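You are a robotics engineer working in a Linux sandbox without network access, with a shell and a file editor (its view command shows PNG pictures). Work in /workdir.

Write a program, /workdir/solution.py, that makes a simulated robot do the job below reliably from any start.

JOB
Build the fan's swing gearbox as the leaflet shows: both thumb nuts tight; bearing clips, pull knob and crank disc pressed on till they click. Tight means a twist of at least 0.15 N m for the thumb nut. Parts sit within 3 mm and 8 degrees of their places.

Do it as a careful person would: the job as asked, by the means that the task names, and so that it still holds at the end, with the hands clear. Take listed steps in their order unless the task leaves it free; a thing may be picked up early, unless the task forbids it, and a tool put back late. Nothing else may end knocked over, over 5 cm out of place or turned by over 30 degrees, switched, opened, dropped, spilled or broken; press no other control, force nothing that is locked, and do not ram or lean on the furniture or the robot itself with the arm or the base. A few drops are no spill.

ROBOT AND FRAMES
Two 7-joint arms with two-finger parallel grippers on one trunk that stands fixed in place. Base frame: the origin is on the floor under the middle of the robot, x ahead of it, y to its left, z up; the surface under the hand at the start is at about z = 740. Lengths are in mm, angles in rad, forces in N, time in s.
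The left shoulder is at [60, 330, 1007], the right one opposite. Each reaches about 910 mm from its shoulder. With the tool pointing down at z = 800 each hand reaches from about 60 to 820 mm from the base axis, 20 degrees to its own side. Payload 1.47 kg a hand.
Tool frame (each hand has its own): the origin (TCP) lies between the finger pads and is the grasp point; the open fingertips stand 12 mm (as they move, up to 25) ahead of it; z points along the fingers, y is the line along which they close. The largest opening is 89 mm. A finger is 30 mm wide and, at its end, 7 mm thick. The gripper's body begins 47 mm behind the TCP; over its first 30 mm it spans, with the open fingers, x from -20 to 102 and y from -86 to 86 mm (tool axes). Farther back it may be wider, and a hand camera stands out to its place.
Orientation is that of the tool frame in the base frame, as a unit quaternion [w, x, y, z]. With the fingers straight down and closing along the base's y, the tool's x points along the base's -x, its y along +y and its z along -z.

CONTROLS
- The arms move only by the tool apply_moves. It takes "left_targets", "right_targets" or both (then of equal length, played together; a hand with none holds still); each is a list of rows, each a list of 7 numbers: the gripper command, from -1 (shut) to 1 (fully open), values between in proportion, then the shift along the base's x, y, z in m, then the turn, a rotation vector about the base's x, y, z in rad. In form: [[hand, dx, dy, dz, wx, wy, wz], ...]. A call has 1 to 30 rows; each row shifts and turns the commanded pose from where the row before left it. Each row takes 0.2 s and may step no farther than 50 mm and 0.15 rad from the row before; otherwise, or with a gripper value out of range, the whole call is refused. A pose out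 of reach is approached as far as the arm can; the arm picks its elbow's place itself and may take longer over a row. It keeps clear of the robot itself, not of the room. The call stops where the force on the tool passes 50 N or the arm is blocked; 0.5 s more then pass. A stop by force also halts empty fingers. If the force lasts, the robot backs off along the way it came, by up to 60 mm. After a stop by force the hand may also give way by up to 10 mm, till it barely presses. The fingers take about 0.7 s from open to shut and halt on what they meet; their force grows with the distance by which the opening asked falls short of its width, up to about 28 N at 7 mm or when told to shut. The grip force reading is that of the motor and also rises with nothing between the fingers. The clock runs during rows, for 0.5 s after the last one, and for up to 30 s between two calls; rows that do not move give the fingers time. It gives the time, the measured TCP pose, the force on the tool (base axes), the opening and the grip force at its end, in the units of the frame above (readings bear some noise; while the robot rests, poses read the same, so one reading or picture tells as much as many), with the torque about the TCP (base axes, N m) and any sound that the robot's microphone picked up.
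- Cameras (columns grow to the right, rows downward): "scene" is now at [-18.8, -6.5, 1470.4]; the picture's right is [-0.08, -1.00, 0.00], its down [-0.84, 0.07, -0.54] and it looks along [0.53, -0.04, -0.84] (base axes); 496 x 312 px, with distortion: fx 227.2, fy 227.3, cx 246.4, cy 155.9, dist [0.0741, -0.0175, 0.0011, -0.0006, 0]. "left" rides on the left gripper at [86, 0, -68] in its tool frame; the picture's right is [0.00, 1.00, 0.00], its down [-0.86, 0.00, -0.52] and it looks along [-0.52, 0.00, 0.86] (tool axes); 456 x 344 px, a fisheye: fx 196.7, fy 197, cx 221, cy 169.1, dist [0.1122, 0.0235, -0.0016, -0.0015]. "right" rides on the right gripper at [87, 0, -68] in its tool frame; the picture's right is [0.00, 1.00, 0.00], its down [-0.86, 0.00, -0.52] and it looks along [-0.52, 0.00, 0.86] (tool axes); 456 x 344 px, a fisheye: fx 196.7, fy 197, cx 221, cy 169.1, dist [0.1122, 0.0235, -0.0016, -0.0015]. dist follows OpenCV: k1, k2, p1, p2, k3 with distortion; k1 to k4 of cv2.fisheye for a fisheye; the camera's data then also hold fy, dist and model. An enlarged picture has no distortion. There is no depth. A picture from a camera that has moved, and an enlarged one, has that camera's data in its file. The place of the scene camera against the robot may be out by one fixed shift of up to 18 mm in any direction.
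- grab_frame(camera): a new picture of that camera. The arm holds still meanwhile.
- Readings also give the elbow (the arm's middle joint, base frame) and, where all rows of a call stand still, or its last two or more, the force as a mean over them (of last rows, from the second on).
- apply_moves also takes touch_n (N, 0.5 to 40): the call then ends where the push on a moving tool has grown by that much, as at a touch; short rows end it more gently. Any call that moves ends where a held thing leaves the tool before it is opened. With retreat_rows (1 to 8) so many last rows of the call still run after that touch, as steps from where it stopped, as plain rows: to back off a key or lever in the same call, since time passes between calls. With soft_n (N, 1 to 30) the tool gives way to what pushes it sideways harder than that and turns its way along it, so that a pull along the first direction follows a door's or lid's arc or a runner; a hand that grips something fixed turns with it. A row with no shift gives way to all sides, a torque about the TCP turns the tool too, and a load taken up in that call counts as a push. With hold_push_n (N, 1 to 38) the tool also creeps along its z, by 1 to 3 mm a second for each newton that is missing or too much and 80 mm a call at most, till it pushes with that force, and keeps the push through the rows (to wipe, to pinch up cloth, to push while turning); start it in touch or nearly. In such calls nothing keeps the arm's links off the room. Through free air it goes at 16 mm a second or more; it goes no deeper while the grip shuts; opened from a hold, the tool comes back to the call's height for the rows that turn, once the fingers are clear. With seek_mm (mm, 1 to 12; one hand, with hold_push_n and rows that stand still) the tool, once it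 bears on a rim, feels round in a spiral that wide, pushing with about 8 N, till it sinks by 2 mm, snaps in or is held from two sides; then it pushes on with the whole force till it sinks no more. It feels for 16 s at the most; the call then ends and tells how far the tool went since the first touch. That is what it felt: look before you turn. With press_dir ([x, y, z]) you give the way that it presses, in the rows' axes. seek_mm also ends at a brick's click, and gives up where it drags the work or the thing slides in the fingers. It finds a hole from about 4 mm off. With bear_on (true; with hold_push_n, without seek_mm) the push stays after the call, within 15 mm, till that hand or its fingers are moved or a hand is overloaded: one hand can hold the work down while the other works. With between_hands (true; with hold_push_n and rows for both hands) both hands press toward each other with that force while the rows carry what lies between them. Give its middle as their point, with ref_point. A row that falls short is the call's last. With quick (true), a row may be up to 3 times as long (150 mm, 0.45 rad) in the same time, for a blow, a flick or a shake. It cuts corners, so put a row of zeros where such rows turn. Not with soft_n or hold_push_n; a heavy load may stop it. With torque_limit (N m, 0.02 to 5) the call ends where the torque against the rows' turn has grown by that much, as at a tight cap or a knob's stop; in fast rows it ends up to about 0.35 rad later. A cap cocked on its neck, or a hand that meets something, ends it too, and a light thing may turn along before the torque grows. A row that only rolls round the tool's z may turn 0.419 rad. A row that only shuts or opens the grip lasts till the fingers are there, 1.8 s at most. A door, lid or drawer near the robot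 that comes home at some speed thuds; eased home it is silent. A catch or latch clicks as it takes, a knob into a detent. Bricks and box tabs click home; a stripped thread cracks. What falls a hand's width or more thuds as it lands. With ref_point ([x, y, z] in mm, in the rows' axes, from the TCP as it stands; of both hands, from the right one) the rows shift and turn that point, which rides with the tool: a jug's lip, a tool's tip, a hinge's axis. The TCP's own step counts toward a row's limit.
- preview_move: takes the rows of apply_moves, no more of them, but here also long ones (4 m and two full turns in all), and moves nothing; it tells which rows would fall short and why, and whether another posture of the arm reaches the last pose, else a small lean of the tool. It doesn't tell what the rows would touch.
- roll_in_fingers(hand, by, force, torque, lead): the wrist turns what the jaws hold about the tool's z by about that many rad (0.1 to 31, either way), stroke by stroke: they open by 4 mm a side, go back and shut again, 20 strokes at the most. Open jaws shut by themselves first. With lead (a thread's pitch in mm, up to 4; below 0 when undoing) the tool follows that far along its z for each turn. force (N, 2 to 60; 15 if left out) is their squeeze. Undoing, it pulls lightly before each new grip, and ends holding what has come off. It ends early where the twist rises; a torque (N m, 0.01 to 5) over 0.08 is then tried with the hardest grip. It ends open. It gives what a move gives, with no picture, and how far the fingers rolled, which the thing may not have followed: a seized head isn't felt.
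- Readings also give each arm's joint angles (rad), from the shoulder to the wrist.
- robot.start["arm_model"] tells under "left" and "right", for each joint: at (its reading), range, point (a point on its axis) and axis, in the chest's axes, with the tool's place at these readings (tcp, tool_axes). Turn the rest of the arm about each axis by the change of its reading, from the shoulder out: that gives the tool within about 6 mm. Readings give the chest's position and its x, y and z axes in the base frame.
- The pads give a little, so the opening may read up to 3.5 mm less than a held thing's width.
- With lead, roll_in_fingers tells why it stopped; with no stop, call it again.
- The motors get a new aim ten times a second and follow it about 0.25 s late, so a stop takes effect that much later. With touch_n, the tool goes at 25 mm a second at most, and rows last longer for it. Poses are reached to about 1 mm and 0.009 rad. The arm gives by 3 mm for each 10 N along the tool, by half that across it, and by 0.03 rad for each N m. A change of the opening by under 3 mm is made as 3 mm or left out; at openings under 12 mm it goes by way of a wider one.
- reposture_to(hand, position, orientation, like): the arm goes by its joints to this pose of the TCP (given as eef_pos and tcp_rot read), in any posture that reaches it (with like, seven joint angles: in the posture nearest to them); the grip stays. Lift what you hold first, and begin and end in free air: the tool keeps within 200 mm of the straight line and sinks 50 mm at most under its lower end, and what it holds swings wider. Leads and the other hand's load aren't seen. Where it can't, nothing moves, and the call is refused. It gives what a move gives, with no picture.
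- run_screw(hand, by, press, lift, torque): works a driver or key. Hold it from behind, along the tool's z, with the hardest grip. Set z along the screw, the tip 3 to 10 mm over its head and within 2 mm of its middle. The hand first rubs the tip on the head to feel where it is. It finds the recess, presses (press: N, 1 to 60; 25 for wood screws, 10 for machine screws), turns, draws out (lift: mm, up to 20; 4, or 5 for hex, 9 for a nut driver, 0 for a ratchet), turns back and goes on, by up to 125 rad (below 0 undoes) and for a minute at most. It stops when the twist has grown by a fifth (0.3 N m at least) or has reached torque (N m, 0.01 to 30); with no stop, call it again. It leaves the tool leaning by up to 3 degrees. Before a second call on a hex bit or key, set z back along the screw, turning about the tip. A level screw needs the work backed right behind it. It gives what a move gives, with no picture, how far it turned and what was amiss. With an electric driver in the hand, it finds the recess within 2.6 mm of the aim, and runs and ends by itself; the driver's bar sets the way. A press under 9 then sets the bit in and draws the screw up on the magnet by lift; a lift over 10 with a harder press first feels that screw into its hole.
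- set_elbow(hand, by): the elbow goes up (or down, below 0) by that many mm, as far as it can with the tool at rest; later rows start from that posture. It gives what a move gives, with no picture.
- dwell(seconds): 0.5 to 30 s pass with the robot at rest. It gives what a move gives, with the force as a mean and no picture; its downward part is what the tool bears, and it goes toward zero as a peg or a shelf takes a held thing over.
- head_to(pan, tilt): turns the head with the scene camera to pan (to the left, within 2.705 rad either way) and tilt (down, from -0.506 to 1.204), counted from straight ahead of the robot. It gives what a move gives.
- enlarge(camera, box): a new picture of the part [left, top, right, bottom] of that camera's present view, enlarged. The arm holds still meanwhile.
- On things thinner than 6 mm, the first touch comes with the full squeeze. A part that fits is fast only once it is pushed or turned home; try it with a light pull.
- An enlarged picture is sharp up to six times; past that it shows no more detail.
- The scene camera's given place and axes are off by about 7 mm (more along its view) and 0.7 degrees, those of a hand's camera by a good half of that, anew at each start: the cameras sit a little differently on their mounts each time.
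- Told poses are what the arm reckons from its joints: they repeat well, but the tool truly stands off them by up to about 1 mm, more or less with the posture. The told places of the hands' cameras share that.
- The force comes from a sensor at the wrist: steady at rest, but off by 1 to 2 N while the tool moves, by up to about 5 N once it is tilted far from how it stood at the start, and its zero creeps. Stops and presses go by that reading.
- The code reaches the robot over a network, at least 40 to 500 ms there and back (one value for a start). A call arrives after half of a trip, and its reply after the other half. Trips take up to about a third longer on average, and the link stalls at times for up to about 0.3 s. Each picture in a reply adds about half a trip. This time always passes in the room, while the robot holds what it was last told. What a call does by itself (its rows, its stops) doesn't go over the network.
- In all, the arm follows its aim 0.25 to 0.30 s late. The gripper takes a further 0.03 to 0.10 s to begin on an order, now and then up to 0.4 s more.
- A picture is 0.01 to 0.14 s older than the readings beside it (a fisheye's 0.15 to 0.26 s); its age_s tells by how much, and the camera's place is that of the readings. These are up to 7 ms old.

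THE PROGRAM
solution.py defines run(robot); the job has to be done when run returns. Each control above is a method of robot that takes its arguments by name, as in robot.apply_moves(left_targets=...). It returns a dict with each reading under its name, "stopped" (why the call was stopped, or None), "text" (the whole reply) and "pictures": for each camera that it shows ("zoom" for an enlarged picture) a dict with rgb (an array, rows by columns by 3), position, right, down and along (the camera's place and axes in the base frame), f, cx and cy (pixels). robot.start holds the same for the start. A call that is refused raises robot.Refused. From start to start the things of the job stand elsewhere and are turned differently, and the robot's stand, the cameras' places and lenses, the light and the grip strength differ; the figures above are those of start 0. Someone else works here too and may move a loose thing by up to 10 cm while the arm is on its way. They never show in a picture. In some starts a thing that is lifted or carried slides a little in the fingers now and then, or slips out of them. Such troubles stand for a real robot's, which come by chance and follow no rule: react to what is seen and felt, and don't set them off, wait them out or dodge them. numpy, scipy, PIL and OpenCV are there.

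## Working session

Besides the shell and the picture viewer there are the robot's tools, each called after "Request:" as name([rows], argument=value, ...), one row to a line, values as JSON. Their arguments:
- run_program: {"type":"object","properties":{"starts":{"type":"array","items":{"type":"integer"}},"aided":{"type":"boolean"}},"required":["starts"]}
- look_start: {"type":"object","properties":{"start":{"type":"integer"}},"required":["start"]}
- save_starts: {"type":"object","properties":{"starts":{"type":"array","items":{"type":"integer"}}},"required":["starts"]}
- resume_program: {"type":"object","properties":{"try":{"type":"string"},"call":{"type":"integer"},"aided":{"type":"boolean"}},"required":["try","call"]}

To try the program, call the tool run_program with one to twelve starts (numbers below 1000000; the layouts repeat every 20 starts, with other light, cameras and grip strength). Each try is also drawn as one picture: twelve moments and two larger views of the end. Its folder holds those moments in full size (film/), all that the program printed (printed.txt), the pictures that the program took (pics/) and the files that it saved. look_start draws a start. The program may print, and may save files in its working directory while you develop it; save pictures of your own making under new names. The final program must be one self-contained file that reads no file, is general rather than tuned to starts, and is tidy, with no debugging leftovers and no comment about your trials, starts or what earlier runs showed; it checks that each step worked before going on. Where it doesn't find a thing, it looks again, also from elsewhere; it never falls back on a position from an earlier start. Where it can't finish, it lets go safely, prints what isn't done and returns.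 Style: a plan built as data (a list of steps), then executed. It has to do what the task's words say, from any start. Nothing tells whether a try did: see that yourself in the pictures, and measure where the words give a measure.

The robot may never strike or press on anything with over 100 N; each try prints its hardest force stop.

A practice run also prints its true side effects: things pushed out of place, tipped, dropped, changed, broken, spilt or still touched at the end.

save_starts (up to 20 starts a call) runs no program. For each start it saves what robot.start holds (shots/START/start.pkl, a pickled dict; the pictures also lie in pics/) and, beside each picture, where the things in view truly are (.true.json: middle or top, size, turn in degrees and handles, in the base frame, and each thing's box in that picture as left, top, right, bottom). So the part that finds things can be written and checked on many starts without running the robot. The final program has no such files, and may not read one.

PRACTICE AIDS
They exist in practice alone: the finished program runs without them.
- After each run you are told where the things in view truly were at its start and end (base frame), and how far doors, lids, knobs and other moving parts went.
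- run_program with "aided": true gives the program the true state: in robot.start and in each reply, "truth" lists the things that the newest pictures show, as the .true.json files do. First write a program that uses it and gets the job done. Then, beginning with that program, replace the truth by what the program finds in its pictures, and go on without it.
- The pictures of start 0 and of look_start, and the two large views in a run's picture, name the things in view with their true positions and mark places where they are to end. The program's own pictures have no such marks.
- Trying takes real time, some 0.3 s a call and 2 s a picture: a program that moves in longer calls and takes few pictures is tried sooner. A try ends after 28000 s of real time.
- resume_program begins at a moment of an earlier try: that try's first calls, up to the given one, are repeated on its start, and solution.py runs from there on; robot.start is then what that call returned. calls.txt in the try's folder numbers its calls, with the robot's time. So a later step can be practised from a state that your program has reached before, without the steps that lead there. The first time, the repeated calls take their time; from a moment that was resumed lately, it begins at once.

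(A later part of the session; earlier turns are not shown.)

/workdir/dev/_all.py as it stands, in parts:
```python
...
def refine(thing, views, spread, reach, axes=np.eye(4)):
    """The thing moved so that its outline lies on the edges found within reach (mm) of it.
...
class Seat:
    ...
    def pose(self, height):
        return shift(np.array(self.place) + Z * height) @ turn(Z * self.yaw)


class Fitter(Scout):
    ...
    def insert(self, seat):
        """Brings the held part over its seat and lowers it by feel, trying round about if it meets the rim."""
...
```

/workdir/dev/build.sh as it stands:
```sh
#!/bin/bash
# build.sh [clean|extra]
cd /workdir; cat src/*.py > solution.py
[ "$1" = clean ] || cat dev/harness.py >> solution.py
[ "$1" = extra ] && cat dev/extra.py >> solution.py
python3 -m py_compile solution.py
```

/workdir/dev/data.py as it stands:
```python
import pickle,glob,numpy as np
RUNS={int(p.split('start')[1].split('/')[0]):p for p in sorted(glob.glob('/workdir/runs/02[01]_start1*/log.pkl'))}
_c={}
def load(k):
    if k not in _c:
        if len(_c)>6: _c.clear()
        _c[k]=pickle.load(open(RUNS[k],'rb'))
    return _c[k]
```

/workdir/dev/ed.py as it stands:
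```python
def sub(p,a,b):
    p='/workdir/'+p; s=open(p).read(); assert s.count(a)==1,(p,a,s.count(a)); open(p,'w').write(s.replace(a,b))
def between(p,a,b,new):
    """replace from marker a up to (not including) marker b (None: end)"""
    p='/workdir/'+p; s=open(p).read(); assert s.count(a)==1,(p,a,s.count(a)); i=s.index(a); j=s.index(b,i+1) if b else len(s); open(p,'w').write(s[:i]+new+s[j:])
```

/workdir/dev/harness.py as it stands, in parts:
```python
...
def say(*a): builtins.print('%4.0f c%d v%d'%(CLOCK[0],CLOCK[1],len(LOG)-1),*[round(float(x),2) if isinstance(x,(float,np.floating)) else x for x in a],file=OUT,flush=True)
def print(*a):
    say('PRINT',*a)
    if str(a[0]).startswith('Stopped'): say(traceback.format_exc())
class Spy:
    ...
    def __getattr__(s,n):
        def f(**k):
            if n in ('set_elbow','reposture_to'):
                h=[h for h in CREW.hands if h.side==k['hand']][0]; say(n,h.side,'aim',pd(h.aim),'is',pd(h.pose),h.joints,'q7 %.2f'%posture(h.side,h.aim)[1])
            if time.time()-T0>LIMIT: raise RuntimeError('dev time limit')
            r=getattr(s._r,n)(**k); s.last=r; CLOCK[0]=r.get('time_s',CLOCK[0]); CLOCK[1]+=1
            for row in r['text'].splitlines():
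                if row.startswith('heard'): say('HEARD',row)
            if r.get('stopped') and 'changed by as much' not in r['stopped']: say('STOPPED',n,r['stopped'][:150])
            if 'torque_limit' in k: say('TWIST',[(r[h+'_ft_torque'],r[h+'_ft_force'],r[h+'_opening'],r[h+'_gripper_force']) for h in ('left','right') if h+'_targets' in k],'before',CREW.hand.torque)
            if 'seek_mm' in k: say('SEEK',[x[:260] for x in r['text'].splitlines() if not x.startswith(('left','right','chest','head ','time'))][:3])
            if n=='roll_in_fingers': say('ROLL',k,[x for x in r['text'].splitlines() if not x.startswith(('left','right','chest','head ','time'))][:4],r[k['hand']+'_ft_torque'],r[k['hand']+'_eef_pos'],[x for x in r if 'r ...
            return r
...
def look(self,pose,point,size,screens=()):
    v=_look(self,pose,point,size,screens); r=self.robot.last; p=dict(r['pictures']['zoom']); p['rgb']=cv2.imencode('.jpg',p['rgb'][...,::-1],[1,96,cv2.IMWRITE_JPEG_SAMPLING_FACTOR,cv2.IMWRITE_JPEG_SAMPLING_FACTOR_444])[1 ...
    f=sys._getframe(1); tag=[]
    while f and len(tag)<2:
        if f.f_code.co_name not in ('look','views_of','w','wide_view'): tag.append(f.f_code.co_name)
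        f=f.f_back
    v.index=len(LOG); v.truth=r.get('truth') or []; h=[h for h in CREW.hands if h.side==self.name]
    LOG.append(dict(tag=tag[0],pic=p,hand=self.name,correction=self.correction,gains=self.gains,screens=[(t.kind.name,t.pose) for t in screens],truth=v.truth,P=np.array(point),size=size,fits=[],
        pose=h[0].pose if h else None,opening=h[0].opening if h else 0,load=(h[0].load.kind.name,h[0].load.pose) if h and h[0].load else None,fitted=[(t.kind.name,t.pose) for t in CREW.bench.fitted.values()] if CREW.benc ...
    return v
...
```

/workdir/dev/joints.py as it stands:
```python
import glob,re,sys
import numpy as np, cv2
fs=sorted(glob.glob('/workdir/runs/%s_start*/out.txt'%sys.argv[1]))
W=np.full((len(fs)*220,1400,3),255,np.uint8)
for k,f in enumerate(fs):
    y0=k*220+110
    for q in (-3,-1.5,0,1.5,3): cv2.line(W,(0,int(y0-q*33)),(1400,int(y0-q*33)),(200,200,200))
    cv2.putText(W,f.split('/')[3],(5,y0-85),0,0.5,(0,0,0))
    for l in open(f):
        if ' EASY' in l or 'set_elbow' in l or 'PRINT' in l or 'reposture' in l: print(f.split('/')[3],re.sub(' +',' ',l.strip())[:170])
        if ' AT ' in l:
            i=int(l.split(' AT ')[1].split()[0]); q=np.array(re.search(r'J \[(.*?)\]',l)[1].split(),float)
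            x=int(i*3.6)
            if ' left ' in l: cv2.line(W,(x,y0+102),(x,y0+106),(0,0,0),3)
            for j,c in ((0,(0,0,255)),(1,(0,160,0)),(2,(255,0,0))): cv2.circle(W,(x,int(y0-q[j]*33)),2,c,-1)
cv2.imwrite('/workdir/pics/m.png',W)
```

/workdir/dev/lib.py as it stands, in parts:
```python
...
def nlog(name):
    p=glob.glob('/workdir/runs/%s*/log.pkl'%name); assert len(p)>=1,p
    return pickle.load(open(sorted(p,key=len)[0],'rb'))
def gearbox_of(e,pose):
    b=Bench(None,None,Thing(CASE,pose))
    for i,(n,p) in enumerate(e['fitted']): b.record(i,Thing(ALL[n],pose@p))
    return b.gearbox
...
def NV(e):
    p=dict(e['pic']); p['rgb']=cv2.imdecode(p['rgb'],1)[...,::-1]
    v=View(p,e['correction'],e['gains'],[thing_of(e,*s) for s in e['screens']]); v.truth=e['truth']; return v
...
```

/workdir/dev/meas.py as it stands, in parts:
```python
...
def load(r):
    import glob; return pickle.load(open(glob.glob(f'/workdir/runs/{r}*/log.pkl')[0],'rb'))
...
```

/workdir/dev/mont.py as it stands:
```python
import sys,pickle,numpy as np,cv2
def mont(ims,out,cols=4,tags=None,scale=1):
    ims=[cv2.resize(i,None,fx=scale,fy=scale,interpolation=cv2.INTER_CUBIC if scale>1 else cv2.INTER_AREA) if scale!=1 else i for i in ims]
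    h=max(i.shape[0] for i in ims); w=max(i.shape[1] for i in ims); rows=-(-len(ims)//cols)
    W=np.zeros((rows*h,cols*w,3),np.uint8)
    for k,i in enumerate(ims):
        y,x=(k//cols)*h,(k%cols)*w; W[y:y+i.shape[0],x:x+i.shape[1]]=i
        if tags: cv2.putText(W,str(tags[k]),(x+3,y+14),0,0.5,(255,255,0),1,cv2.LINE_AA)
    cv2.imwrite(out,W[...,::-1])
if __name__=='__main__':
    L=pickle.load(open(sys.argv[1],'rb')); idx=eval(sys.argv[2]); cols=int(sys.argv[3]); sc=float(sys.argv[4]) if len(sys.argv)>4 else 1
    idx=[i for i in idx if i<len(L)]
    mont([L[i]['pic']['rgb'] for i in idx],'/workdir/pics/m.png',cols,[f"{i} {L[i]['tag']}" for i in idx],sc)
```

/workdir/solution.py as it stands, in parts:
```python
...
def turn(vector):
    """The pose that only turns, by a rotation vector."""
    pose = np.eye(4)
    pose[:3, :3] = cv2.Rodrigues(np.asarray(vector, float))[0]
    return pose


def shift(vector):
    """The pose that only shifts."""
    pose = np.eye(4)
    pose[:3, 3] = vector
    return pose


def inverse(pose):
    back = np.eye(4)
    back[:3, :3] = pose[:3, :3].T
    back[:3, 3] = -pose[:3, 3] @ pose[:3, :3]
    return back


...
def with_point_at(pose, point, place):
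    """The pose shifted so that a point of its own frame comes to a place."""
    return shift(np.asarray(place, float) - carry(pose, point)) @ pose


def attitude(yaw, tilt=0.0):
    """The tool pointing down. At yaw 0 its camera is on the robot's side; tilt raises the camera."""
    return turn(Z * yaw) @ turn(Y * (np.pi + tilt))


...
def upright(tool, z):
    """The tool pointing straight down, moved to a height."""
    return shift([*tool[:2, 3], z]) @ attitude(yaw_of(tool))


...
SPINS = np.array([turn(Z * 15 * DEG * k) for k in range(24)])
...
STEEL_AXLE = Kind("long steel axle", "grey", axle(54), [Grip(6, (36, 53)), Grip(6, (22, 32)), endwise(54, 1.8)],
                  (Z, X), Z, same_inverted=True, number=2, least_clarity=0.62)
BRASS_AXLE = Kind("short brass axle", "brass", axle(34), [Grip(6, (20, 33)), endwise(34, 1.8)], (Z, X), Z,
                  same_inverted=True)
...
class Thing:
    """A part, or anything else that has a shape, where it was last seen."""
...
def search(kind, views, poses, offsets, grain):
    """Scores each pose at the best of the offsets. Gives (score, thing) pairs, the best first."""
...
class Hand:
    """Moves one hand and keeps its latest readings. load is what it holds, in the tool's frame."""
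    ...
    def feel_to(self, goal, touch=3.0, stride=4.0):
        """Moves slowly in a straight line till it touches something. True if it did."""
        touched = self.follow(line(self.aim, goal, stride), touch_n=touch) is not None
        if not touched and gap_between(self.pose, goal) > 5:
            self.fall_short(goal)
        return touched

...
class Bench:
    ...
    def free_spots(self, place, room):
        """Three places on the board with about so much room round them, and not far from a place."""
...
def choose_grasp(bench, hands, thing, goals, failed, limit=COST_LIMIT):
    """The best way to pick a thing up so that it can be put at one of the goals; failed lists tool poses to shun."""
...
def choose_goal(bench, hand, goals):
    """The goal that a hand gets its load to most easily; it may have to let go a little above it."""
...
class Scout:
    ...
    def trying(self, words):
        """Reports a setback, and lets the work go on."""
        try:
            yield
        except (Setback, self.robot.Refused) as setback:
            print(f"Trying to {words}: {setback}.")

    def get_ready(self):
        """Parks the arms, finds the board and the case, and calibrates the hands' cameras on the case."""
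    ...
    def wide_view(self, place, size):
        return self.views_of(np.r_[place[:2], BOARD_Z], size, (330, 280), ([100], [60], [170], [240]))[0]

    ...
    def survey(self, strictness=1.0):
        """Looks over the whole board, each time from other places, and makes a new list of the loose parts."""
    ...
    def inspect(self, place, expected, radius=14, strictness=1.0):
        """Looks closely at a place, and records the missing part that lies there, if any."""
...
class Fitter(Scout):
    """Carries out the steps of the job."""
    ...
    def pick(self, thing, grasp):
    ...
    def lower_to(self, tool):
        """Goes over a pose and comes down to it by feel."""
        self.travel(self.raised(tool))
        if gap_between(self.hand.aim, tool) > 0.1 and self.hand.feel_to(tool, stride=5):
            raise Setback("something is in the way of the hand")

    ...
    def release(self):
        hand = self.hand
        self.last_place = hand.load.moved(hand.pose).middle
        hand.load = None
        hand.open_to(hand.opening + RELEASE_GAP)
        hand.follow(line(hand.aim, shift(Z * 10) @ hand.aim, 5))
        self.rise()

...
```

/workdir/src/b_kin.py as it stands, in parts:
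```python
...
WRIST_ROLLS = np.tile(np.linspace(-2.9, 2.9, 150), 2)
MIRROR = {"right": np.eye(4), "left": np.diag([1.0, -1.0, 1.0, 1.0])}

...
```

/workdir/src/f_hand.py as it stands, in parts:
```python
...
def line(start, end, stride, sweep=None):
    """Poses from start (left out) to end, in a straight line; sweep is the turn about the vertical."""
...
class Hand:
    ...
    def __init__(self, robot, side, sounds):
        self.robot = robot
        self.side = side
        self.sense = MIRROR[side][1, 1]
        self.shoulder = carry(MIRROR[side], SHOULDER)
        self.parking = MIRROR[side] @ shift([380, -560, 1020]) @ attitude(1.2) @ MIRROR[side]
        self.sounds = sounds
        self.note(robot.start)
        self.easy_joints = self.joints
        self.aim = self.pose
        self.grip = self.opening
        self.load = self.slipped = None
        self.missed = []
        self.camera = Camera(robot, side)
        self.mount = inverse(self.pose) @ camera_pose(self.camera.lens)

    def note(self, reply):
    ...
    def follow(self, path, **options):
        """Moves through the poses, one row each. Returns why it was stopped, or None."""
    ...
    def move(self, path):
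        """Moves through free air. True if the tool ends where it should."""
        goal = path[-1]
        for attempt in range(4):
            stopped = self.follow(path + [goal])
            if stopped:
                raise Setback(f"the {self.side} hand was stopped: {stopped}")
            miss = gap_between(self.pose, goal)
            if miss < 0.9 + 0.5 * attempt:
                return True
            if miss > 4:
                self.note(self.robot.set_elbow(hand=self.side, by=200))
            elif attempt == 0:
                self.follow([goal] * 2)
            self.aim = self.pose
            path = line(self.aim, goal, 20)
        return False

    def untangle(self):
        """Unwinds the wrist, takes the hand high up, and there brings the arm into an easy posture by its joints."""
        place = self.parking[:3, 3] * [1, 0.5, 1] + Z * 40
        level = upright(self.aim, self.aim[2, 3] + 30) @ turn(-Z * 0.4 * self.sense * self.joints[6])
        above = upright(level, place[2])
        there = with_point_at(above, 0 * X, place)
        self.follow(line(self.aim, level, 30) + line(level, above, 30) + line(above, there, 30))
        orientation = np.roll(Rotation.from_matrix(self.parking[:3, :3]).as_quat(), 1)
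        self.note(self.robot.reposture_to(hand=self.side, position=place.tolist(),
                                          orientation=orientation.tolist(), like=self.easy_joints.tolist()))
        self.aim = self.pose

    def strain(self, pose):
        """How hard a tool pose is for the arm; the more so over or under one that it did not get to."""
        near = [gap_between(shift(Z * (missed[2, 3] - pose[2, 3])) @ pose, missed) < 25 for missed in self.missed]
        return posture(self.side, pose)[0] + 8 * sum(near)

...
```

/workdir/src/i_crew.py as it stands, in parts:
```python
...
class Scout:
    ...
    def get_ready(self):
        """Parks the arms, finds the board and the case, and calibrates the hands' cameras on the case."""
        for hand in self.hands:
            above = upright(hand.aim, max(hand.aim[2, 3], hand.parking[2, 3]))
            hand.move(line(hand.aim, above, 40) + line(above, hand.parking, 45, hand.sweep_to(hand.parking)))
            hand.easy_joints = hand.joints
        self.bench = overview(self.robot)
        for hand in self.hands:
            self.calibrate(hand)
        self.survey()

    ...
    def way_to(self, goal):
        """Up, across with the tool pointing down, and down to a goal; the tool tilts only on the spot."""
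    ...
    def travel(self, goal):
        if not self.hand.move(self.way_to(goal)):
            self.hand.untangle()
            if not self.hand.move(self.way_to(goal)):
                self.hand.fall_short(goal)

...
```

```bash
cd /workdir && cat > dev/t_casez.py <<'E'
import sys; sys.path.insert(0,'/workdir/dev')
from lib import *
for d in sorted(glob.glob('/workdir/runs/%s_start*'%sys.argv[1])):
    L=nlog(d.split('/')[-1]); out={'left':[],'right':[]}
    for i,e in enumerate(L):
        if e['tag']=='glance' and any(n=='gearbox' for n,_ in e['fits']) and not (L[i-1]['tag']=='glance' or L[i-2]['tag']=='glance' and L[i-2]['load']):
            v=NV(e); p=[p for n,p in e['fits'] if n=='gearbox'][0]; g=gearbox_of(e,p)
            f=refine(refine(g,[v],[3,3,3,0.005,0.005,0.03],4),[v],[3,3,3,0.005,0.005,0.03],1.5)
            out[e['hand']].append('%.1f'%(f.pose[2,3]-748))
    print(d[-3:],'L',' '.join(out['left']),'| R',' '.join(out['right']),flush=True)
E
python3 dev/t_casez.py 040 > /tmp/z40.txt & python3 dev/t_casez.py 039 > /tmp/z39.txt; wait; cat /tmp/z39.txt /tmp/z40.txt; grep ' AT ' runs/041_start305/out.txt | sed 's/  */ /g' | awk '($5>=145 && $5<=149) || ($5>=181 && $5<=184) || ($5>=207 && $5<=210)' | cut -d' ' -f5- | cut -c1-170
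```

```text
272 L 0.2 -0.0 0.1 -0.1 -0.4 -0.1 0.1 0.2 0.0 0.1 0.3 0.1 1.6 0.1 0.1 | R -0.7 -0.4 0.4 0.2 0.3 0.0 0.0 0.1 -0.1
273 L -0.4 -0.1 0.1 0.3 -0.3 -0.0 0.3 0.0 0.7 0.4 0.4 0.3 0.3 | R -0.0 0.8 0.3 0.2 0.1 0.3 0.4 0.1 0.0 0.0
274 L -0.3 -0.2 -0.0 0.1 0.1 0.0 -0.3 0.0 -0.0 0.2 0.1 | R 0.1 0.2 0.2 -0.2 -0.4 1.4 0.5 0.4 0.3 0.2 0.7 0.1
275 L 0.2 -0.0 0.3 0.1 0.1 -0.2 0.2 0.2 | R -0.2 -0.2 -0.4 -0.3 -0.1 -0.5 -0.5 -0.1 -0.2 -0.1 0.2 0.4 0.3 -0.1 0.2
276 L -0.1 -0.3 -0.3 -0.3 0.2 0.0 -0.0 0.1 0.2 -0.0 0.2 0.3 0.5 0.4 | R -0.1 0.1 0.3 0.1 -0.1 -0.1 0.0 0.0 0.2
277 L -0.3 0.0 -0.5 -0.7 -0.3 -0.1 -0.2 -0.5 -0.2 -0.2 -0.3 -0.4 | R -0.1 -0.5 -0.3 -0.6 0.4 0.3 -0.3 -0.4 -0.2 -0.2 -0.3
278 L -0.1 -0.2 -0.4 -0.2 -0.0 0.2 0.1 0.2 0.4 0.6 -0.0 | R 0.2 0.2 0.5 0.5 0.4 0.6 0.6 0.5 0.1 0.4 0.3 0.8
279 L -1.4 -1.3 -1.3 -1.4 -1.4 -1.3 -1.1 -1.5 -1.0 -1.2 -1.2 -1.2 -1.1 | R 0.1 -0.0 -0.1 0.2 0.2 -0.2 0.5 0.4 -0.0 0.4
292 L -0.1 -0.2 -0.3 -0.5 -0.0 0.0 -0.1 0.1 -0.1 0.1 -0.2 0.6 0.3 0.1 | R -0.7 -0.6 2.0 1.1 0.7 1.0 1.0 0.5 0.4
294 L -0.4 -0.8 0.0 0.2 0.2 -0.1 -0.2 0.1 0.2 -0.1 -0.2 | R -0.1 0.0 -0.3 0.1 0.1 0.3 0.3 0.5 -0.1 0.1 0.2 -0.1
297 L 0.1 0.0 -0.2 -0.4 0.1 0.1 -0.0 -0.0 0.1 | R -0.4 -0.3 -0.3 -0.2 -0.1 0.0 0.1 -0.3 -0.2 -0.3 -0.2 -0.1 0.1 -0.1
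299 L -0.3 -0.3 -0.2 -0.4 0.1 0.2 0.1 0.1 0.2 0.4 0.2 0.4 0.3 | R -0.2 0.1 -0.1 0.5 0.2 0.1 -0.0 0.1 0.2 0.0
300 L -0.2 -0.3 0.1 0.1 -0.1 0.0 -0.2 0.1 -0.1 -0.0 0.3 | R -0.1 -0.3 -0.3 -0.3 0.3 0.1 -0.3 -0.1 -0.1 0.1 0.1 -0.2
301 L -0.1 0.0 -0.4 -0.1 -0.0 -0.2 -0.2 -0.0 -0.1 0.2 0.1 -0.1 0.3 0.1 | R 0.4 0.5 0.3 0.2 -0.6 -0.2 -0.2 -0.1 0.1
302 L -0.5 -0.4 -0.3 -0.3 -0.4 -0.1 -0.0 0.1 -0.0 0.1 | R 0.2 -0.1 0.0 0.4 0.4 1.1 0.2 0.1 0.1 -0.1 0.1 0.1 0.2
303 L 0.4 0.3 0.2 -0.0 0.4 0.5 | R 
304 L 0.7 -0.6 -0.5 -0.5 -0.5 -4.7 -4.5 | R -0.3
305 L -0.0 -0.2 -0.2 0.0 -0.1 -0.0 0.1 1.0 1.1 0.1 1.3 1.4 1.1 | R 0.3 0.2 0.1 0.5 0.6 0.5 -0.2 0.0 0.5 0.2
306 L -0.3 -0.1 -0.1 -0.2 -0.3 -0.3 -0.2 -0.2 -0.1 -0.4 -0.2 -0.5 0.2 -0.1 -0.0 0.2 -0.2 | R 0.5 -0.3 -0.2 -0.2 0.0 0.2
307 L -0.0 0.2 0.0 -0.1 0.1 0.4 0.6 0.2 0.1 0.5 0.3 0.9 0.7 0.5 | R -0.5 -0.5 -0.5 -0.3 -0.5 -0.2 -0.3 0.0 -0.2
308 L -0.2 0.1 0.0 0.2 0.3 -0.2 -0.2 0.1 -0.2 -0.2 -0.0 -0.1 | R -0.4 -0.2 -0.1 -0.7 0.4 0.2 0.1 0.1 -0.1 -0.2 -0.2
309 L 0.2 0.5 -0.1 0.1 0.0 0.1 0.1 0.0 0.1 0.3 -0.0 -0.1 | R 0.2 -0.3 0.5 0.4 0.2 0.0 0.3 0.4 0.3 0.0 0.2
310 L -0.2 -0.2 -0.2 -0.0 -0.0 -0.2 0.1 0.0 0.1 0.2 -0.1 0.0 -0.0 0.2 0.5 0.4 0.4 | R 0.3 0.2 -0.5 0.4 0.2 0.0
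311 L 0.1 -0.3 -0.3 -0.4 -0.2 0.1 -0.2 0.1 0.1 -0.4 -0.0 0.1 -0.1 -0.0 0.2 0.4 0.0 -0.0 -0.2 | R -0.1 -0.1 -0.2 0.1
AT 145 right measure [435.8 -9.4 849.9] yaw -90 tilt -0 J [ 0.46 0.24 0.26 2.1 -0.08 0.81 -0.81] E [161.0, -265.2, 1279.0]
AT 146 right measure [436. 60.4 850.1] yaw -90 tilt -0 J [ 0.55 0.39 0.28 1.9 -0.13 0.87 -0.67] E [187.1, -235.1, 1259.1]
AT 147 left glance [290.9 -21.4 839.1] yaw -91 tilt 0 J [-0.68 -0.62 1.62 2.35 0.8 0.94 1.96] E [-40.9, 180.9, 1244.2]
AT 148 left glance [294.1 48.2 827.5] yaw -91 tilt 0 J [-0.53 -0.6 1.44 2.55 0.81 0.86 1.83] E [-51.0, 205.1, 1253.1]
AT 149 left check_load [294.3 47.8 848.2] yaw -91 tilt 0 J [-0.47 -0.63 1.34 2.53 0.78 0.93 1.84] E [-62.0, 210.9, 1251.0]
AT 181 left measure [446.5 61.8 861.8] yaw 75 tilt 0 J [-0.15 0.2 0.78 2.19 -0.19 0.82 -1.09] E [159.0, 307.9, 1286.9]
AT 182 left measure [427.9 -5.8 861.6] yaw 75 tilt 0 J [ 0. 0.31 0.78 2.08 -0.28 0.86 -0.9 ] E [185.0, 292.9, 1274.8]
AT 183 right glance [353.6 -58. 834. ] yaw 9 tilt -0 J [ 2.32 -0.34 -1.57 2.45 -0.52 0.77 -2.15] E [165.0, -365.0, 1283.0]
AT 184 right glance [284.2 -67.9 827.8] yaw 9 tilt -0 J [ 2.03 -0.41 -1.21 2.64 -0.58 0.75 -1.99] E [147.0, -396.0, 1284.0]
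AT 207 left measure [404.2 63.8 878.3] yaw -165 tilt 0 J [-0.31 0.01 0.97 2.31 -0.02 0.83 0.93] E [105.0, 299.0, 1300.1]
AT 208 left measure [471.1 82.6 877.8] yaw -165 tilt 0 J [-0.36 0.24 0.94 2.13 -0.26 0.88 0.99] E [167.8, 325.8, 1284.1]
AT 209 right glance [ 509.2 -259.5 841.9] yaw -136 tilt 0 J [ 2.2 -0.3 -2.03 2.26 -0.38 0.78 -0.34] E [162.0, -390.1, 1280.0]
AT 210 right glance [ 560. -212.9 828.6] yaw -136 tilt -0 J [ 2.52 -0.52 -2.21 2.01 -0.54 0.88 -0.16] E [225.9, -397.9, 1245.1]
```

```bash
cd /workdir && cat > /tmp/e.py <<'E'
exec(open('/workdir/dev/ed.py').read())
sub('src/f_hand.py','''            if miss > 4:
                self.note(self.robot.set_elbow(hand=self.side, by=200))
''','''            if miss > 4:
                self.raise_elbow()
''')
between('src/f_hand.py','    def untangle(self):','    def strain(self','''    def raise_elbow(self):
        self.note(self.robot.set_elbow(hand=self.side, by=200))
        self.aim = self.pose

    def straighten(self):
        """Brings an elbow that has drifted aside back up. False if an empty arm's shoulder stays twisted round."""
        goal = self.aim
        if abs(self.joints[2]) > 0.6:
            self.raise_elbow()
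            self.move(line(self.aim, goal, 20))
        return self.load or abs(self.joints[2]) < 1.5

    def untangle(self):
        """Unwinds the wrist, takes the hand high up, and there brings the arm into an easy posture by its joints."""
        easy = with_point_at(self.parking, 0 * X, self.parking[:3, 3] * [1, 0.5, 1] + Z * 40)
        level = upright(self.aim, self.aim[2, 3] + 30) @ turn(-Z * 0.4 * self.sense * self.joints[6])
        for stop in (level, upright(level, easy[2, 3]), with_point_at(level, 0 * X, easy[:3, 3])):
            self.follow(line(self.aim, stop, 30) + [stop])
            self.aim = self.pose
        orientation = np.roll(Rotation.from_matrix(easy[:3, :3]).as_quat(), 1)
        self.note(self.robot.reposture_to(hand=self.side, position=easy[:3, 3].tolist(),
                                          orientation=orientation.tolist(), like=EASY_JOINTS))
        self.aim = self.pose

''')
sub('src/f_hand.py','''        self.easy_joints = self.joints
''','')
sub('src/i_crew.py','''            hand.easy_joints = hand.joints
''','')
sub('src/b_kin.py','''MIRROR = {''','''EASY_JOINTS = [0.0, -0.5, 0.0, 2.3, 0.0, 1.4, 2.0]
MIRROR = {''')
sub('src/i_crew.py','''        if not self.hand.move(self.way_to(goal)):
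            self.hand.untangle()''','''        if not (self.hand.move(self.way_to(goal)) and self.hand.straighten()):
            self.hand.untangle()''')
sub('dev/harness.py',"""            r=getattr(s._r,n)(**k); s.last=r;""","""            r=getattr(s._r,n)(**k)
            if n in ('set_elbow','reposture_to'): say('   then',np.array(r[k['hand']+'_joint angles']),np.array(r[k['hand']+'_eef_pos'])-h.pose[:3,3])
            s.last=r;""")
sub('dev/harness.py',"pose=h[0].pose if h else None,","pose=h[0].pose if h else None,joints=h[0].joints if h else None,")
E
python3 /tmp/e.py; grep -n "def strain(self" -B4 src/f_hand.py; dev/build.sh && cat dev/replay.py >> solution.py
```

```text
145-        self.note(self.robot.reposture_to(hand=self.side, position=easy[:3, 3].tolist(),
146-                                          orientation=orientation.tolist(), like=EASY_JOINTS))
147-        self.aim = self.pose
148-
149:    def strain(self, pose):
```

Request:
run_program(starts=[301,304,305,302])

```text
start 301: the program ran to its end; ended at 1003 s after 413 calls; force stops 0; side effects: none; picture: runs/044_start301/film.png
truly, at the start (base frame, mm): steel worm middle [446.0, 81.0, 753.0], turned -109.0 degrees; long steel axle middle [612.0, 309.0, 775.0], turned -90.0 degrees; short brass axle middle [612.0, 221.0, 765.0], turned -90.0 degrees; long steel axle middle [612.0, 265.0, 775.0], turned -90.0 degrees; white worm wheel middle [632.0, 32.0, 756.0], turned 45.0 degrees; yellow double gear middle [692.0, 166.0, 752.0], turned -18.0 degrees; gear spacer middle [432.0, 423.0, 756.0], turned -83.0 degrees; large red gear middle [402.0, -95.0, 757.0], turned -90.0 degrees; clutch sleeve middle [313.0, 16.0, 747.0], turned -85.0 degrees; gear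 cover middle [587.0, -175.0, 761.0], turned -90.0 degrees; bearing clip middle [668.0, 309.0, 752.0], turned 151.0 degrees; bearing clip middle [352.0, 201.0, 752.0], turned -146.0 degrees; thumb nut middle [644.0, -146.0, 754.0], turned 168.0 degrees; thumb nut middle [320.0, -289.0, 750.0], turned 69.0 degrees; pull knob middle [456.0, -211.0, 758.0], turned -102.0 degrees; crank disc middle [514.0, -98.0, 757.0], turned 89.0 degrees
truly, at the end (base frame, mm): steel worm middle [446.0, 81.0, 753.0], turned -109.0 degrees; long steel axle middle [612.0, 309.0, 775.0], turned -90.0 degrees; short brass axle middle [612.0, 221.0, 765.0], turned -90.0 degrees; long steel axle middle [612.0, 265.0, 775.0], turned -90.0 degrees; white worm wheel middle [632.0, 32.0, 756.0], turned 45.0 degrees; yellow double gear middle [692.0, 166.0, 752.0], turned -18.0 degrees; gear spacer middle [432.0, 423.0, 756.0], turned -83.0 degrees; large red gear middle [402.0, -95.0, 757.0], turned -90.0 degrees; clutch sleeve middle [313.0, 16.0, 747.0], turned -85.0 degrees; gear cover middle [587.0, -175.0, 761.0], turned -90.0 degrees; bearing clip middle [668.0, 309.0, 752.0], turned 151.0 degrees; bearing clip middle [352.0, 201.0, 752.0], turned -146.0 degrees; thumb nut middle [644.0, -146.0, 754.0], turned 168.0 degrees; thumb nut middle [320.0, -289.0, 750.0], turned 69.0 degrees; pull knob middle [456.0, -211.0, 758.0], turned -102.0 degrees; crank disc middle [514.0, -98.0, 757.0], turned 89.0 degrees

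start 304: the program ran to its end; ended at 1550 s after 668 calls; force stops 0; side effects: none; picture: runs/044_start304/film.png
truly, at the start (base frame, mm): steel worm middle [660.0, 331.0, 753.0], turned 58.0 degrees; long steel axle middle [612.0, 259.0, 775.0], turned -90.0 degrees; short brass axle middle [612.0, 171.0, 765.0], turned -90.0 degrees; long steel axle middle [612.0, 215.0, 775.0], turned -90.0 degrees; white worm wheel middle [312.0, 233.0, 752.0], turned -6.0 degrees; yellow double gear middle [428.0, -32.0, 760.0], turned -84.0 degrees; gear spacer middle [367.0, 328.0, 756.0], turned 147.0 degrees; large red gear middle [402.0, -145.0, 757.0], turned -90.0 degrees; clutch sleeve middle [671.0, -125.0, 752.0], turned -87.0 degrees; gear cover middle [561.0, -321.0, 761.0], turned 84.0 degrees; bearing clip middle [592.0, 325.0, 752.0], turned 149.0 degrees; bearing clip middle [362.0, 147.0, 752.0], turned -84.0 degrees; thumb nut middle [609.0, -12.0, 754.0], turned -139.0 degrees; thumb nut middle [338.0, -124.0, 754.0], turned 28.0 degrees; pull knob middle [673.0, -84.0, 758.0], turned -57.0 degrees; crank disc middle [486.0, -334.0, 757.0], turned -155.0 degrees
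truly, at the end (base frame, mm): steel worm middle [660.0, 331.0, 753.0], turned 58.0 degrees; long steel axle middle [612.0, 259.0, 775.0], turned -90.0 degrees; short brass axle middle [612.0, 171.0, 765.0], turned -90.0 degrees; long steel axle middle [612.0, 215.0, 775.0], turned -90.0 degrees; white worm wheel middle [312.0, 233.0, 752.0], turned -6.0 degrees; yellow double gear middle [428.0, -32.0, 760.0], turned -84.0 degrees; gear spacer middle [367.0, 328.0, 756.0], turned 147.0 degrees; large red gear middle [402.0, -145.0, 757.0], turned -90.0 degrees; clutch sleeve middle [671.0, -125.0, 752.0], turned -87.0 degrees; gear cover middle [561.0, -321.0, 761.0], turned 84.0 degrees; bearing clip middle [592.0, 325.0, 752.0], turned 149.0 degrees; bearing clip middle [362.0, 147.0, 752.0], turned -84.0 degrees; thumb nut middle [609.0, -12.0, 754.0], turned -139.0 degrees; thumb nut middle [338.0, -124.0, 754.0], turned 28.0 degrees; pull knob middle [673.0, -84.0, 758.0], turned -57.0 degrees; crank disc middle [486.0, -334.0, 757.0], turned -155.0 degrees

start 305: the program ran to its end; ended at 1010 s after 458 calls; force stops 0; side effects: none; picture: runs/044_start305/film.png
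truly, at the start (base frame, mm): steel worm middle [556.0, -49.0, 753.0], turned 106.0 degrees; long steel axle middle [512.0, 259.0, 775.0], turned -90.0 degrees; short brass axle middle [512.0, 171.0, 765.0], turned -90.0 degrees; long steel axle middle [512.0, 215.0, 775.0], turned -90.0 degrees; white worm wheel middle [406.0, -160.0, 756.0], turned -163.0 degrees; yellow double gear middle [293.0, 48.0, 760.0], turned 162.0 degrees; gear spacer middle [553.0, 165.0, 756.0], turned 36.0 degrees; large red gear middle [302.0, -145.0, 757.0], turned -90.0 degrees; clutch sleeve middle [386.0, 113.0, 752.0], turned 77.0 degrees; gear cover middle [284.0, -69.0, 761.0], turned 9.0 degrees; bearing clip middle [287.0, 278.0, 752.0], turned -117.0 degrees; bearing clip middle [280.0, 346.0, 752.0], turned -126.0 degrees; thumb nut middle [560.0, -214.0, 754.0], turned 166.0 degrees; thumb nut middle [545.0, -121.0, 754.0], turned -16.0 degrees; pull knob middle [499.0, -7.0, 758.0], turned 168.0 degrees; crank disc middle [427.0, -246.0, 757.0], turned -172.0 degrees
truly, at the end (base frame, mm): steel worm middle [556.0, -49.0, 753.0], turned 106.0 degrees; long steel axle middle [512.0, 259.0, 775.0], turned -90.0 degrees; short brass axle middle [512.0, 171.0, 765.0], turned -90.0 degrees; long steel axle middle [512.0, 215.0, 775.0], turned -90.0 degrees; white worm wheel middle [406.0, -160.0, 756.0], turned -163.0 degrees; yellow double gear middle [293.0, 48.0, 760.0], turned 162.0 degrees; gear spacer middle [532.0, 82.0, 756.0], turned 33.0 degrees; large red gear middle [302.0, -145.0, 757.0], turned -90.0 degrees; clutch sleeve middle [386.0, 113.0, 752.0], turned 77.0 degrees; gear cover middle [284.0, -69.0, 761.0], turned 9.0 degrees; bearing clip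 middle [287.0, 278.0, 752.0], turned -117.0 degrees; bearing clip middle [280.0, 346.0, 752.0], turned -126.0 degrees; thumb nut middle [560.0, -214.0, 754.0], turned 166.0 degrees; thumb nut middle [545.0, -121.0, 754.0], turned -16.0 degrees; pull knob middle [499.0, -5.0, 758.0], turned 79.0 degrees; crank disc middle [427.0, -246.0, 757.0], turned -172.0 degrees

start 302: the program ran to its end; ended at 1022 s after 431 calls; force stops 0; side effects: none; picture: runs/044_start302/film.png
truly, at the start (base frame, mm): steel worm middle [694.0, 261.0, 745.0], turned -5.0 degrees; long steel axle middle [612.0, 209.0, 775.0], turned -90.0 degrees; long steel axle middle [612.0, 165.0, 775.0], turned -90.0 degrees; white worm wheel middle [410.0, -7.0, 756.0], turned -66.0 degrees; yellow double gear middle [567.0, 135.0, 760.0], turned 158.0 degrees; gear spacer middle [648.0, 88.0, 756.0], turned 60.0 degrees; large red gear middle [402.0, -195.0, 757.0], turned -90.0 degrees; clutch sleeve middle [505.0, -356.0, 752.0], turned 93.0 degrees; gear cover middle [610.0, -355.0, 761.0], turned 171.0 degrees; bearing clip middle [412.0, 222.0, 752.0], turned -107.0 degrees; bearing clip middle [515.0, 216.0, 752.0], turned -55.0 degrees; thumb nut middle [510.0, -246.0, 754.0], turned -46.0 degrees; thumb nut middle [440.0, -350.0, 754.0], turned -7.0 degrees; pull knob middle [378.0, -65.0, 758.0], turned 64.0 degrees; crank disc middle [600.0, -156.0, 757.0], turned -80.0 degrees; blue work board middle [502.0, -50.0, 750.0], turned -90.0 degrees
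truly, at the end (base frame, mm): steel worm middle [694.0, 261.0, 745.0], turned -5.0 degrees; long steel axle middle [612.0, 209.0, 775.0], turned -90.0 degrees; short brass axle middle [612.0, 121.0, 765.0], turned -90.0 degrees; long steel axle middle [612.0, 165.0, 775.0], turned -90.0 degrees; white worm wheel middle [410.0, -7.0, 756.0], turned -66.0 degrees; yellow double gear middle [567.0, 135.0, 760.0], turned 158.0 degrees; gear spacer middle [648.0, 88.0, 756.0], turned 60.0 degrees; large red gear middle [402.0, -195.0, 757.0], turned -90.0 degrees; clutch sleeve middle [505.0, -356.0, 752.0], turned 93.0 degrees; gear cover middle [610.0, -355.0, 761.0], turned 171.0 degrees; bearing clip middle [412.0, 222.0, 752.0], turned -107.0 degrees; bearing clip middle [515.0, 216.0, 752.0], turned -55.0 degrees; thumb nut middle [510.0, -246.0, 754.0], turned -46.0 degrees; thumb nut middle [440.0, -350.0, 754.0], turned -7.0 degrees; pull knob middle [378.0, -65.0, 758.0], turned 64.0 degrees; crank disc middle [600.0, -156.0, 757.0], turned -80.0 degrees
```

```bash
cd /workdir && python3 dev/joints.py 044 | grep -v set_elbow; grep -c set_elbow runs/044*/out.txt; grep -h -A1 set_elbow runs/044_start305/out.txt | grep -v '^--' | sed 's/  */ /g; s/aim.*is //' | paste - - | cut -c1-200 | head -30
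```

```text
044_start301 25 c13 v2 EASY left [-0.1 -0.31 -0.46 2.17 -0.14 1.26 1.44]
044_start301 25 c13 v2 EASY right [-0.04 -0.33 -0.51 2.17 -0.17 1.26 1.47]
044_start302 22 c11 v2 EASY left [-0.47 -0.29 -0.13 2.18 -0.04 1.24 1.36]
044_start302 22 c11 v2 EASY right [-0.1 -0.32 -0.46 2.17 -0.14 1.26 1.45]
044_start304 22 c11 v2 EASY left [-0.51 -0.28 -0.1 2.18 -0.03 1.24 1.34]
044_start304 22 c11 v2 EASY right [-0.19 -0.31 -0.38 2.18 -0.12 1.25 1.42]
044_start305 24 c13 v2 EASY left [-0.51 -0.28 -0.1 2.18 -0.03 1.25 1.35]
044_start305 24 c13 v2 EASY right [ 0.13 -0.36 -0.65 2.17 -0.24 1.28 1.53]
runs/044_start301/out.txt:13
runs/044_start302/out.txt:19
runs/044_start304/out.txt:17
runs/044_start305/out.txt:20
 35 c16 v2 set_elbow left [456. 7.6 883.1] yaw -90 tilt 0 [ 0.07 0.29 0.66 1.99 -0.22 0.94 2.4 ] q7 2.24	 35 c16 v2 then [ 0.07 0.29 0.66 1.99 -0.22 0.94 2.4 ] [-0.1 0.1 -0.1]
 42 c21 v2 set_elbow left [435.8 5.9 882.9] yaw -90 tilt -25 [-0.17 0.1 0.79 2.31 0.54 0.57 1.76] q7 1.73	 42 c21 v2 then [-0.17 0.1 0.79 2.31 0.54 0.57 1.76] [-0.2 0. 0. ]
 227 c100 v2 set_elbow right [323.5 96. 855.5] yaw -165 tilt -0 [ 0.27 0.33 0.78 2.07 -0.3 0.85 0.96] q7 0.76	 227 c100 v2 then [ 0.52 0.27 0.52 2.08 -0.17 0.83 0.87] [-0.4 -0.4 -0.3]
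 287 c127 v2 set_elbow left [537.4 18.6 837.4] yaw 106 tilt -0 [-0.06 0.62 0.76 1.76 -0.52 0.97 -0.38] q7 -0.72	 287 c127 v2 then [ 0.17 0.53 0.48 1.78 -0.3 0.91 -0.52] [-1. -0.4 -0.4]
 593 c257 v2 set_elbow left [292.1 -21.2 838.7] yaw -91 tilt 0 [-0.11 0.09 1.1 2.4 -0.13 0.7 2.64] q7 2.55	 593 c257 v2 then [-0.11 0.09 1.1 2.4 -0.13 0.7 2.64] [0. 0. 0.1]
 597 c260 v2 set_elbow left [294.2 47.9 828.3] yaw -91 tilt 0 [-0.13 -0.18 1.02 2.6 0.25 0.65 2.24] q7 2.43	 597 c260 v2 then [-0.13 -0.18 1.02 2.6 0.25 0.65 2.24] [0. 0.1 0. ]
 601 c263 v2 set_elbow left [293.3 47.6 848.4] yaw -91 tilt 0 [-0.08 -0.26 0.98 2.57 0.32 0.74 2.19] q7 2.43	 601 c263 v2 then [ 0.29 -0.18 0.59 2.58 0.15 0.71 2.32] [-0.1 0.2 -0.4]
 634 c281 v2 set_elbow left [583.2 168.5 840.8] yaw 7 tilt 0 [-0.56 0.67 1.01 1.85 -0.66 1.01 -2.29] q7 -2.63	 634 c281 v2 then [ 0.01 0.42 0.31 1.89 -0.16 0.86 -2.62] [0.1 0.3 0.4]
 669 c299 v2 set_elbow left [ 380.1 559.8 1019.8] yaw -69 tilt -0 [ 0.45 -0.5 -0.89 2.16 -0.39 1.32 1.66] q7 1.30	 669 c299 v2 then [ 0.17 -0.38 -0.69 2.17 -0.24 1.27 1.53] [ 0.1 -0.1 -0.3]
 704 c315 v2 set_elbow right [ 379.3 -560.2 1020.6] yaw 68 tilt -0 [ 0.53 -0.55 -0.94 2.15 -0.44 1.35 1.71] q7 1.30	 704 c315 v2 then [-0. -0.34 -0.55 2.17 -0.18 1.26 1.48] [ 0.7 0.2 -0.9]
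 714 c319 v2 set_elbow left [385. 185. 840.2] yaw 90 tilt 0 [ 1.34 -0.27 -0.95 2.62 -0.33 0.71 -0.92] q7 -1.15	 714 c319 v2 then [ 1.12 -0.21 -0.72 2.62 -0.21 0.69 -1. ] [ 0.1 0.1 -0.1]
 719 c322 v2 set_elbow left [386. 117.5 827.7] yaw 90 tilt 0 [ 1.22 -0.03 -0.65 2.52 -0.02 0.64 -0.98] q7 -0.99	 719 c322 v2 then [ 1.22 -0.03 -0.65 2.52 -0.02 0.64 -0.98] [0.1 0. 0. ]
 727 c329 v2 set_elbow left [387.1 117.3 842.7] yaw 90 tilt 0 [ 1.21 -0.08 -0.64 2.51 -0.06 0.69 -0.95] q7 -0.99	 727 c329 v2 then [ 1.21 -0.08 -0.64 2.51 -0.06 0.69 -0.95] [-0.1 0. 0. ]
 731 c332 v2 set_elbow left [455.2 94.8 843.4] yaw 75 tilt 1 [ 1.15 0.19 -0.62 2.23 0.18 0.78 -1.44] q7 -1.30	 731 c332 v2 then [ 1.15 0.19 -0.62 2.23 0.18 0.78 -1.44] [0. 0. 0.]
 755 c345 v2 set_elbow left [ 380.6 560.3 1019.9] yaw -69 tilt 0 [ 0.22 -0.39 -0.72 2.17 -0.27 1.28 1.55] q7 1.30	 755 c345 v2 then [ 0.06 -0.35 -0.59 2.17 -0.2 1.27 1.5 ] [-0.3 -0.5 -0.1]
 769 c351 v2 set_elbow right [352.3 -58.3 833.8] yaw 9 tilt 0 [ 1.63 -0.01 -0.88 2.47 -0.02 0.68 -2.53] q7 -2.55	 769 c351 v2 then [ 1.63 -0.01 -0.88 2.47 -0.02 0.68 -2.53] [0.1 0. 0.1]
 773 c354 v2 set_elbow right [284. -68.7 828.8] yaw 9 tilt -0 [ 1.66 -0.24 -0.82 2.66 -0.3 0.67 -2.21] q7 -2.43	 773 c354 v2 then [ 1.66 -0.24 -0.82 2.66 -0.3 0.67 -2.21] [0. 0. 0.]
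 777 c357 v2 set_elbow right [284.7 -68. 849.3] yaw 9 tilt 0 [ 1.63 -0.3 -0.79 2.63 -0.31 0.76 -2.19] q7 -2.43	 777 c357 v2 then [ 1.3 -0.24 -0.45 2.64 -0.16 0.73 -2.31] [ 0. -0.1 0. ]
 806 c371 v2 set_elbow right [ 380.3 -560.4 1020.2] yaw 69 tilt -0 [ 0.15 -0.37 -0.67 2.17 -0.24 1.27 1.53] q7 1.30	 806 c371 v2 then [-0.06 -0.33 -0.5 2.18 -0.16 1.26 1.46] [ 0. 0. -0.1]
 872 c399 v2 set_elbow left [ 379.8 560.6 1020.1] yaw -69 tilt -0 [ 0.1 -0.36 -0.64 2.17 -0.21 1.27 1.5 ] q7 1.30	 872 c399 v2 then [-0.16 -0.31 -0.41 2.18 -0.12 1.25 1.42] [ 0.3 -0.2 -0.3]
```

View /workdir/pics/m.png

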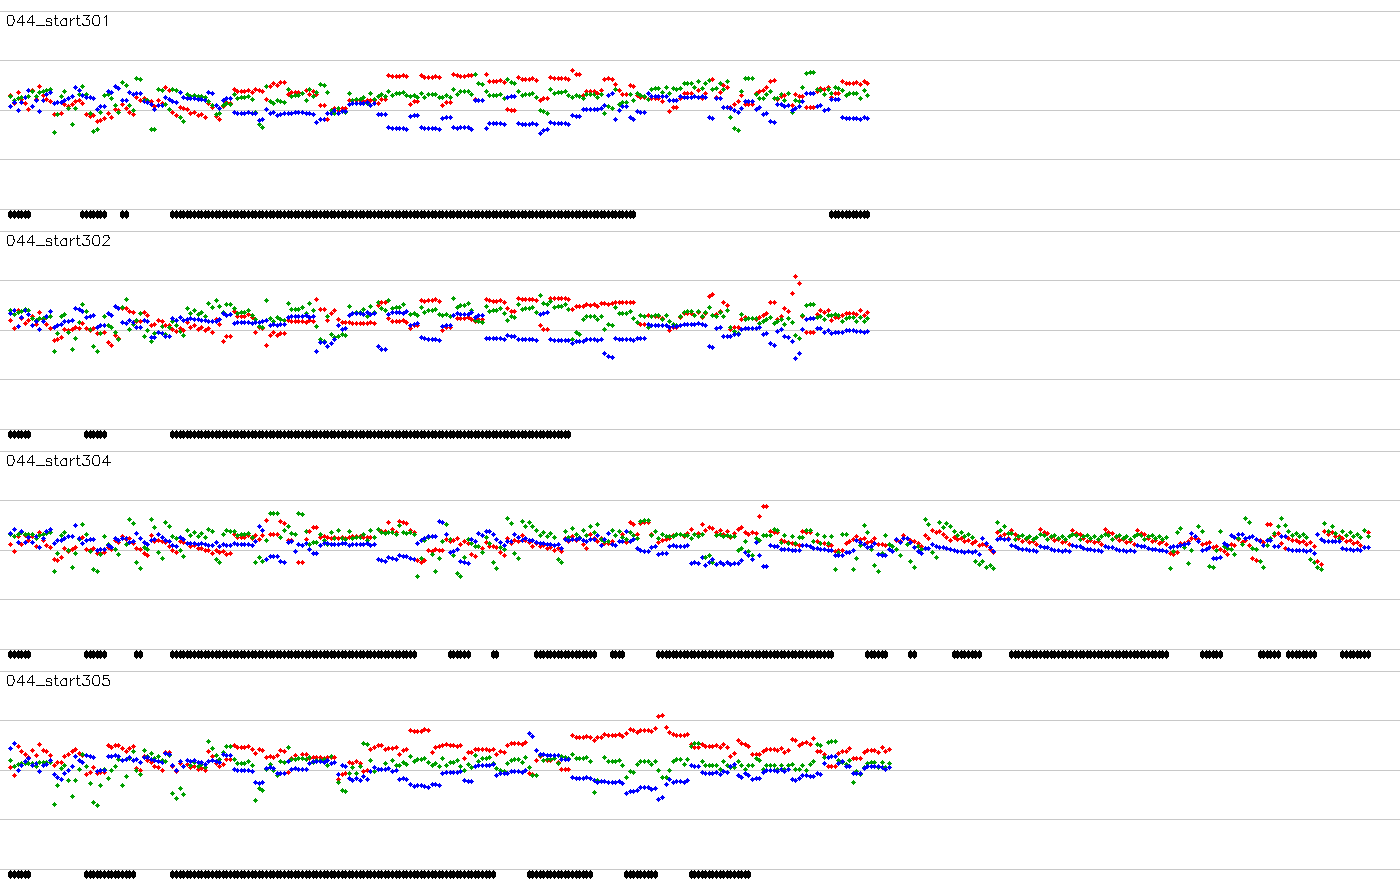

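```bash
cd /workdir && cat dev/extra.py
cat > dev/stand.py <<'E'

def _run(robot):
    f=Fitter(robot); f.get_ready(); b=f.bench
    rng=np.random.default_rng(int(re.search(r'start(\d+)',os.getcwd())[1])); spots=[]
    for kind in (STEEL_AXLE,STEEL_AXLE,BRASS_AXLE):
        with f.trying('stand'):
            t=[t for t in b.loose if t.kind is kind][0]
            spot=b.free_spots(b.gearbox.middle+np.r_[rng.normal(size=2)*[50,80]+[30,110],0],45)[0]
            goals=(shift(spot)@SPINS,np.zeros(len(SPINS)))
            g=choose_grasp(b,f.hands,t,goals,[]); f.pick(t,g); h=f.hand
            goal=choose_goal(b,h,goals)
            f.lower_to(shift(Z*10)@goal@inverse(h.load.pose)); h.feel_to(shift(Z*0.5)@goal@inverse(h.load.pose),touch=2,stride=2); f.release()
            b.loose.append(Thing(kind,goal)); spots.append((kind,spot))
    b.loose=[t for t in b.loose if 'axle' not in t.kind.name]
    say('STEP look')
    for kind,spot in spots:
        with f.trying('look'):
            for k in range(2):
                f.wide_view(spot+np.r_[rng.normal(size=2)*40,0],300)
                f.inspect(spot+np.r_[rng.normal(size=2)*4,10+10*k],kind)
                t=Thing(kind,shift(spot)); b.loose=[t for t in b.loose if 'axle' not in t.kind.name]
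            tool=shift(spot+Z*61)@attitude(rng.choice([1.5,-1.5,2.5]))
            f.spot(t,t.middle,tool)
    f.identify=lambda *a:None
    f.survey()
E
dev/build.sh && cat dev/stand.py >> solution.py
```

```text
def variant(robot): return int(re.findall(r'start(\d+)',os.getcwd())[-1])
ORDER=[WORM,CLIP,BRASS_AXLE,STEEL_AXLE,WHEEL,DOUBLE_GEAR,SPACER,RED_GEAR,SLEEVE,COVER,NUT,KNOB,CRANK]
DROP=[]
_ins=Fitter.insert
def insert(s,seat):
    if seat.kind in DROP:
        DROP.remove(seat.kind); hand=s.hand
        goal=choose_goal(s.bench,hand,s.seat_goals(seat)); a=RNG.uniform(0,6.28); r=RNG.uniform(4,26)
        s.travel(s.raised(shift([r*np.cos(a),r*np.sin(a),0])@goal@inverse(hand.load.pose)))
        hand.slipped,hand.load=hand.load,None
        hand.open_to(hand.opening+12)
        raise Setback('TEST DROP')
    return _ins(s,seat)
Fitter.insert=insert
def setup(robot):
    global RNG
    n=variant(robot); say('VARIANT',n); RNG=np.random.default_rng(n)
    k=n-240
    DROP[:]=ORDER[k:]
```

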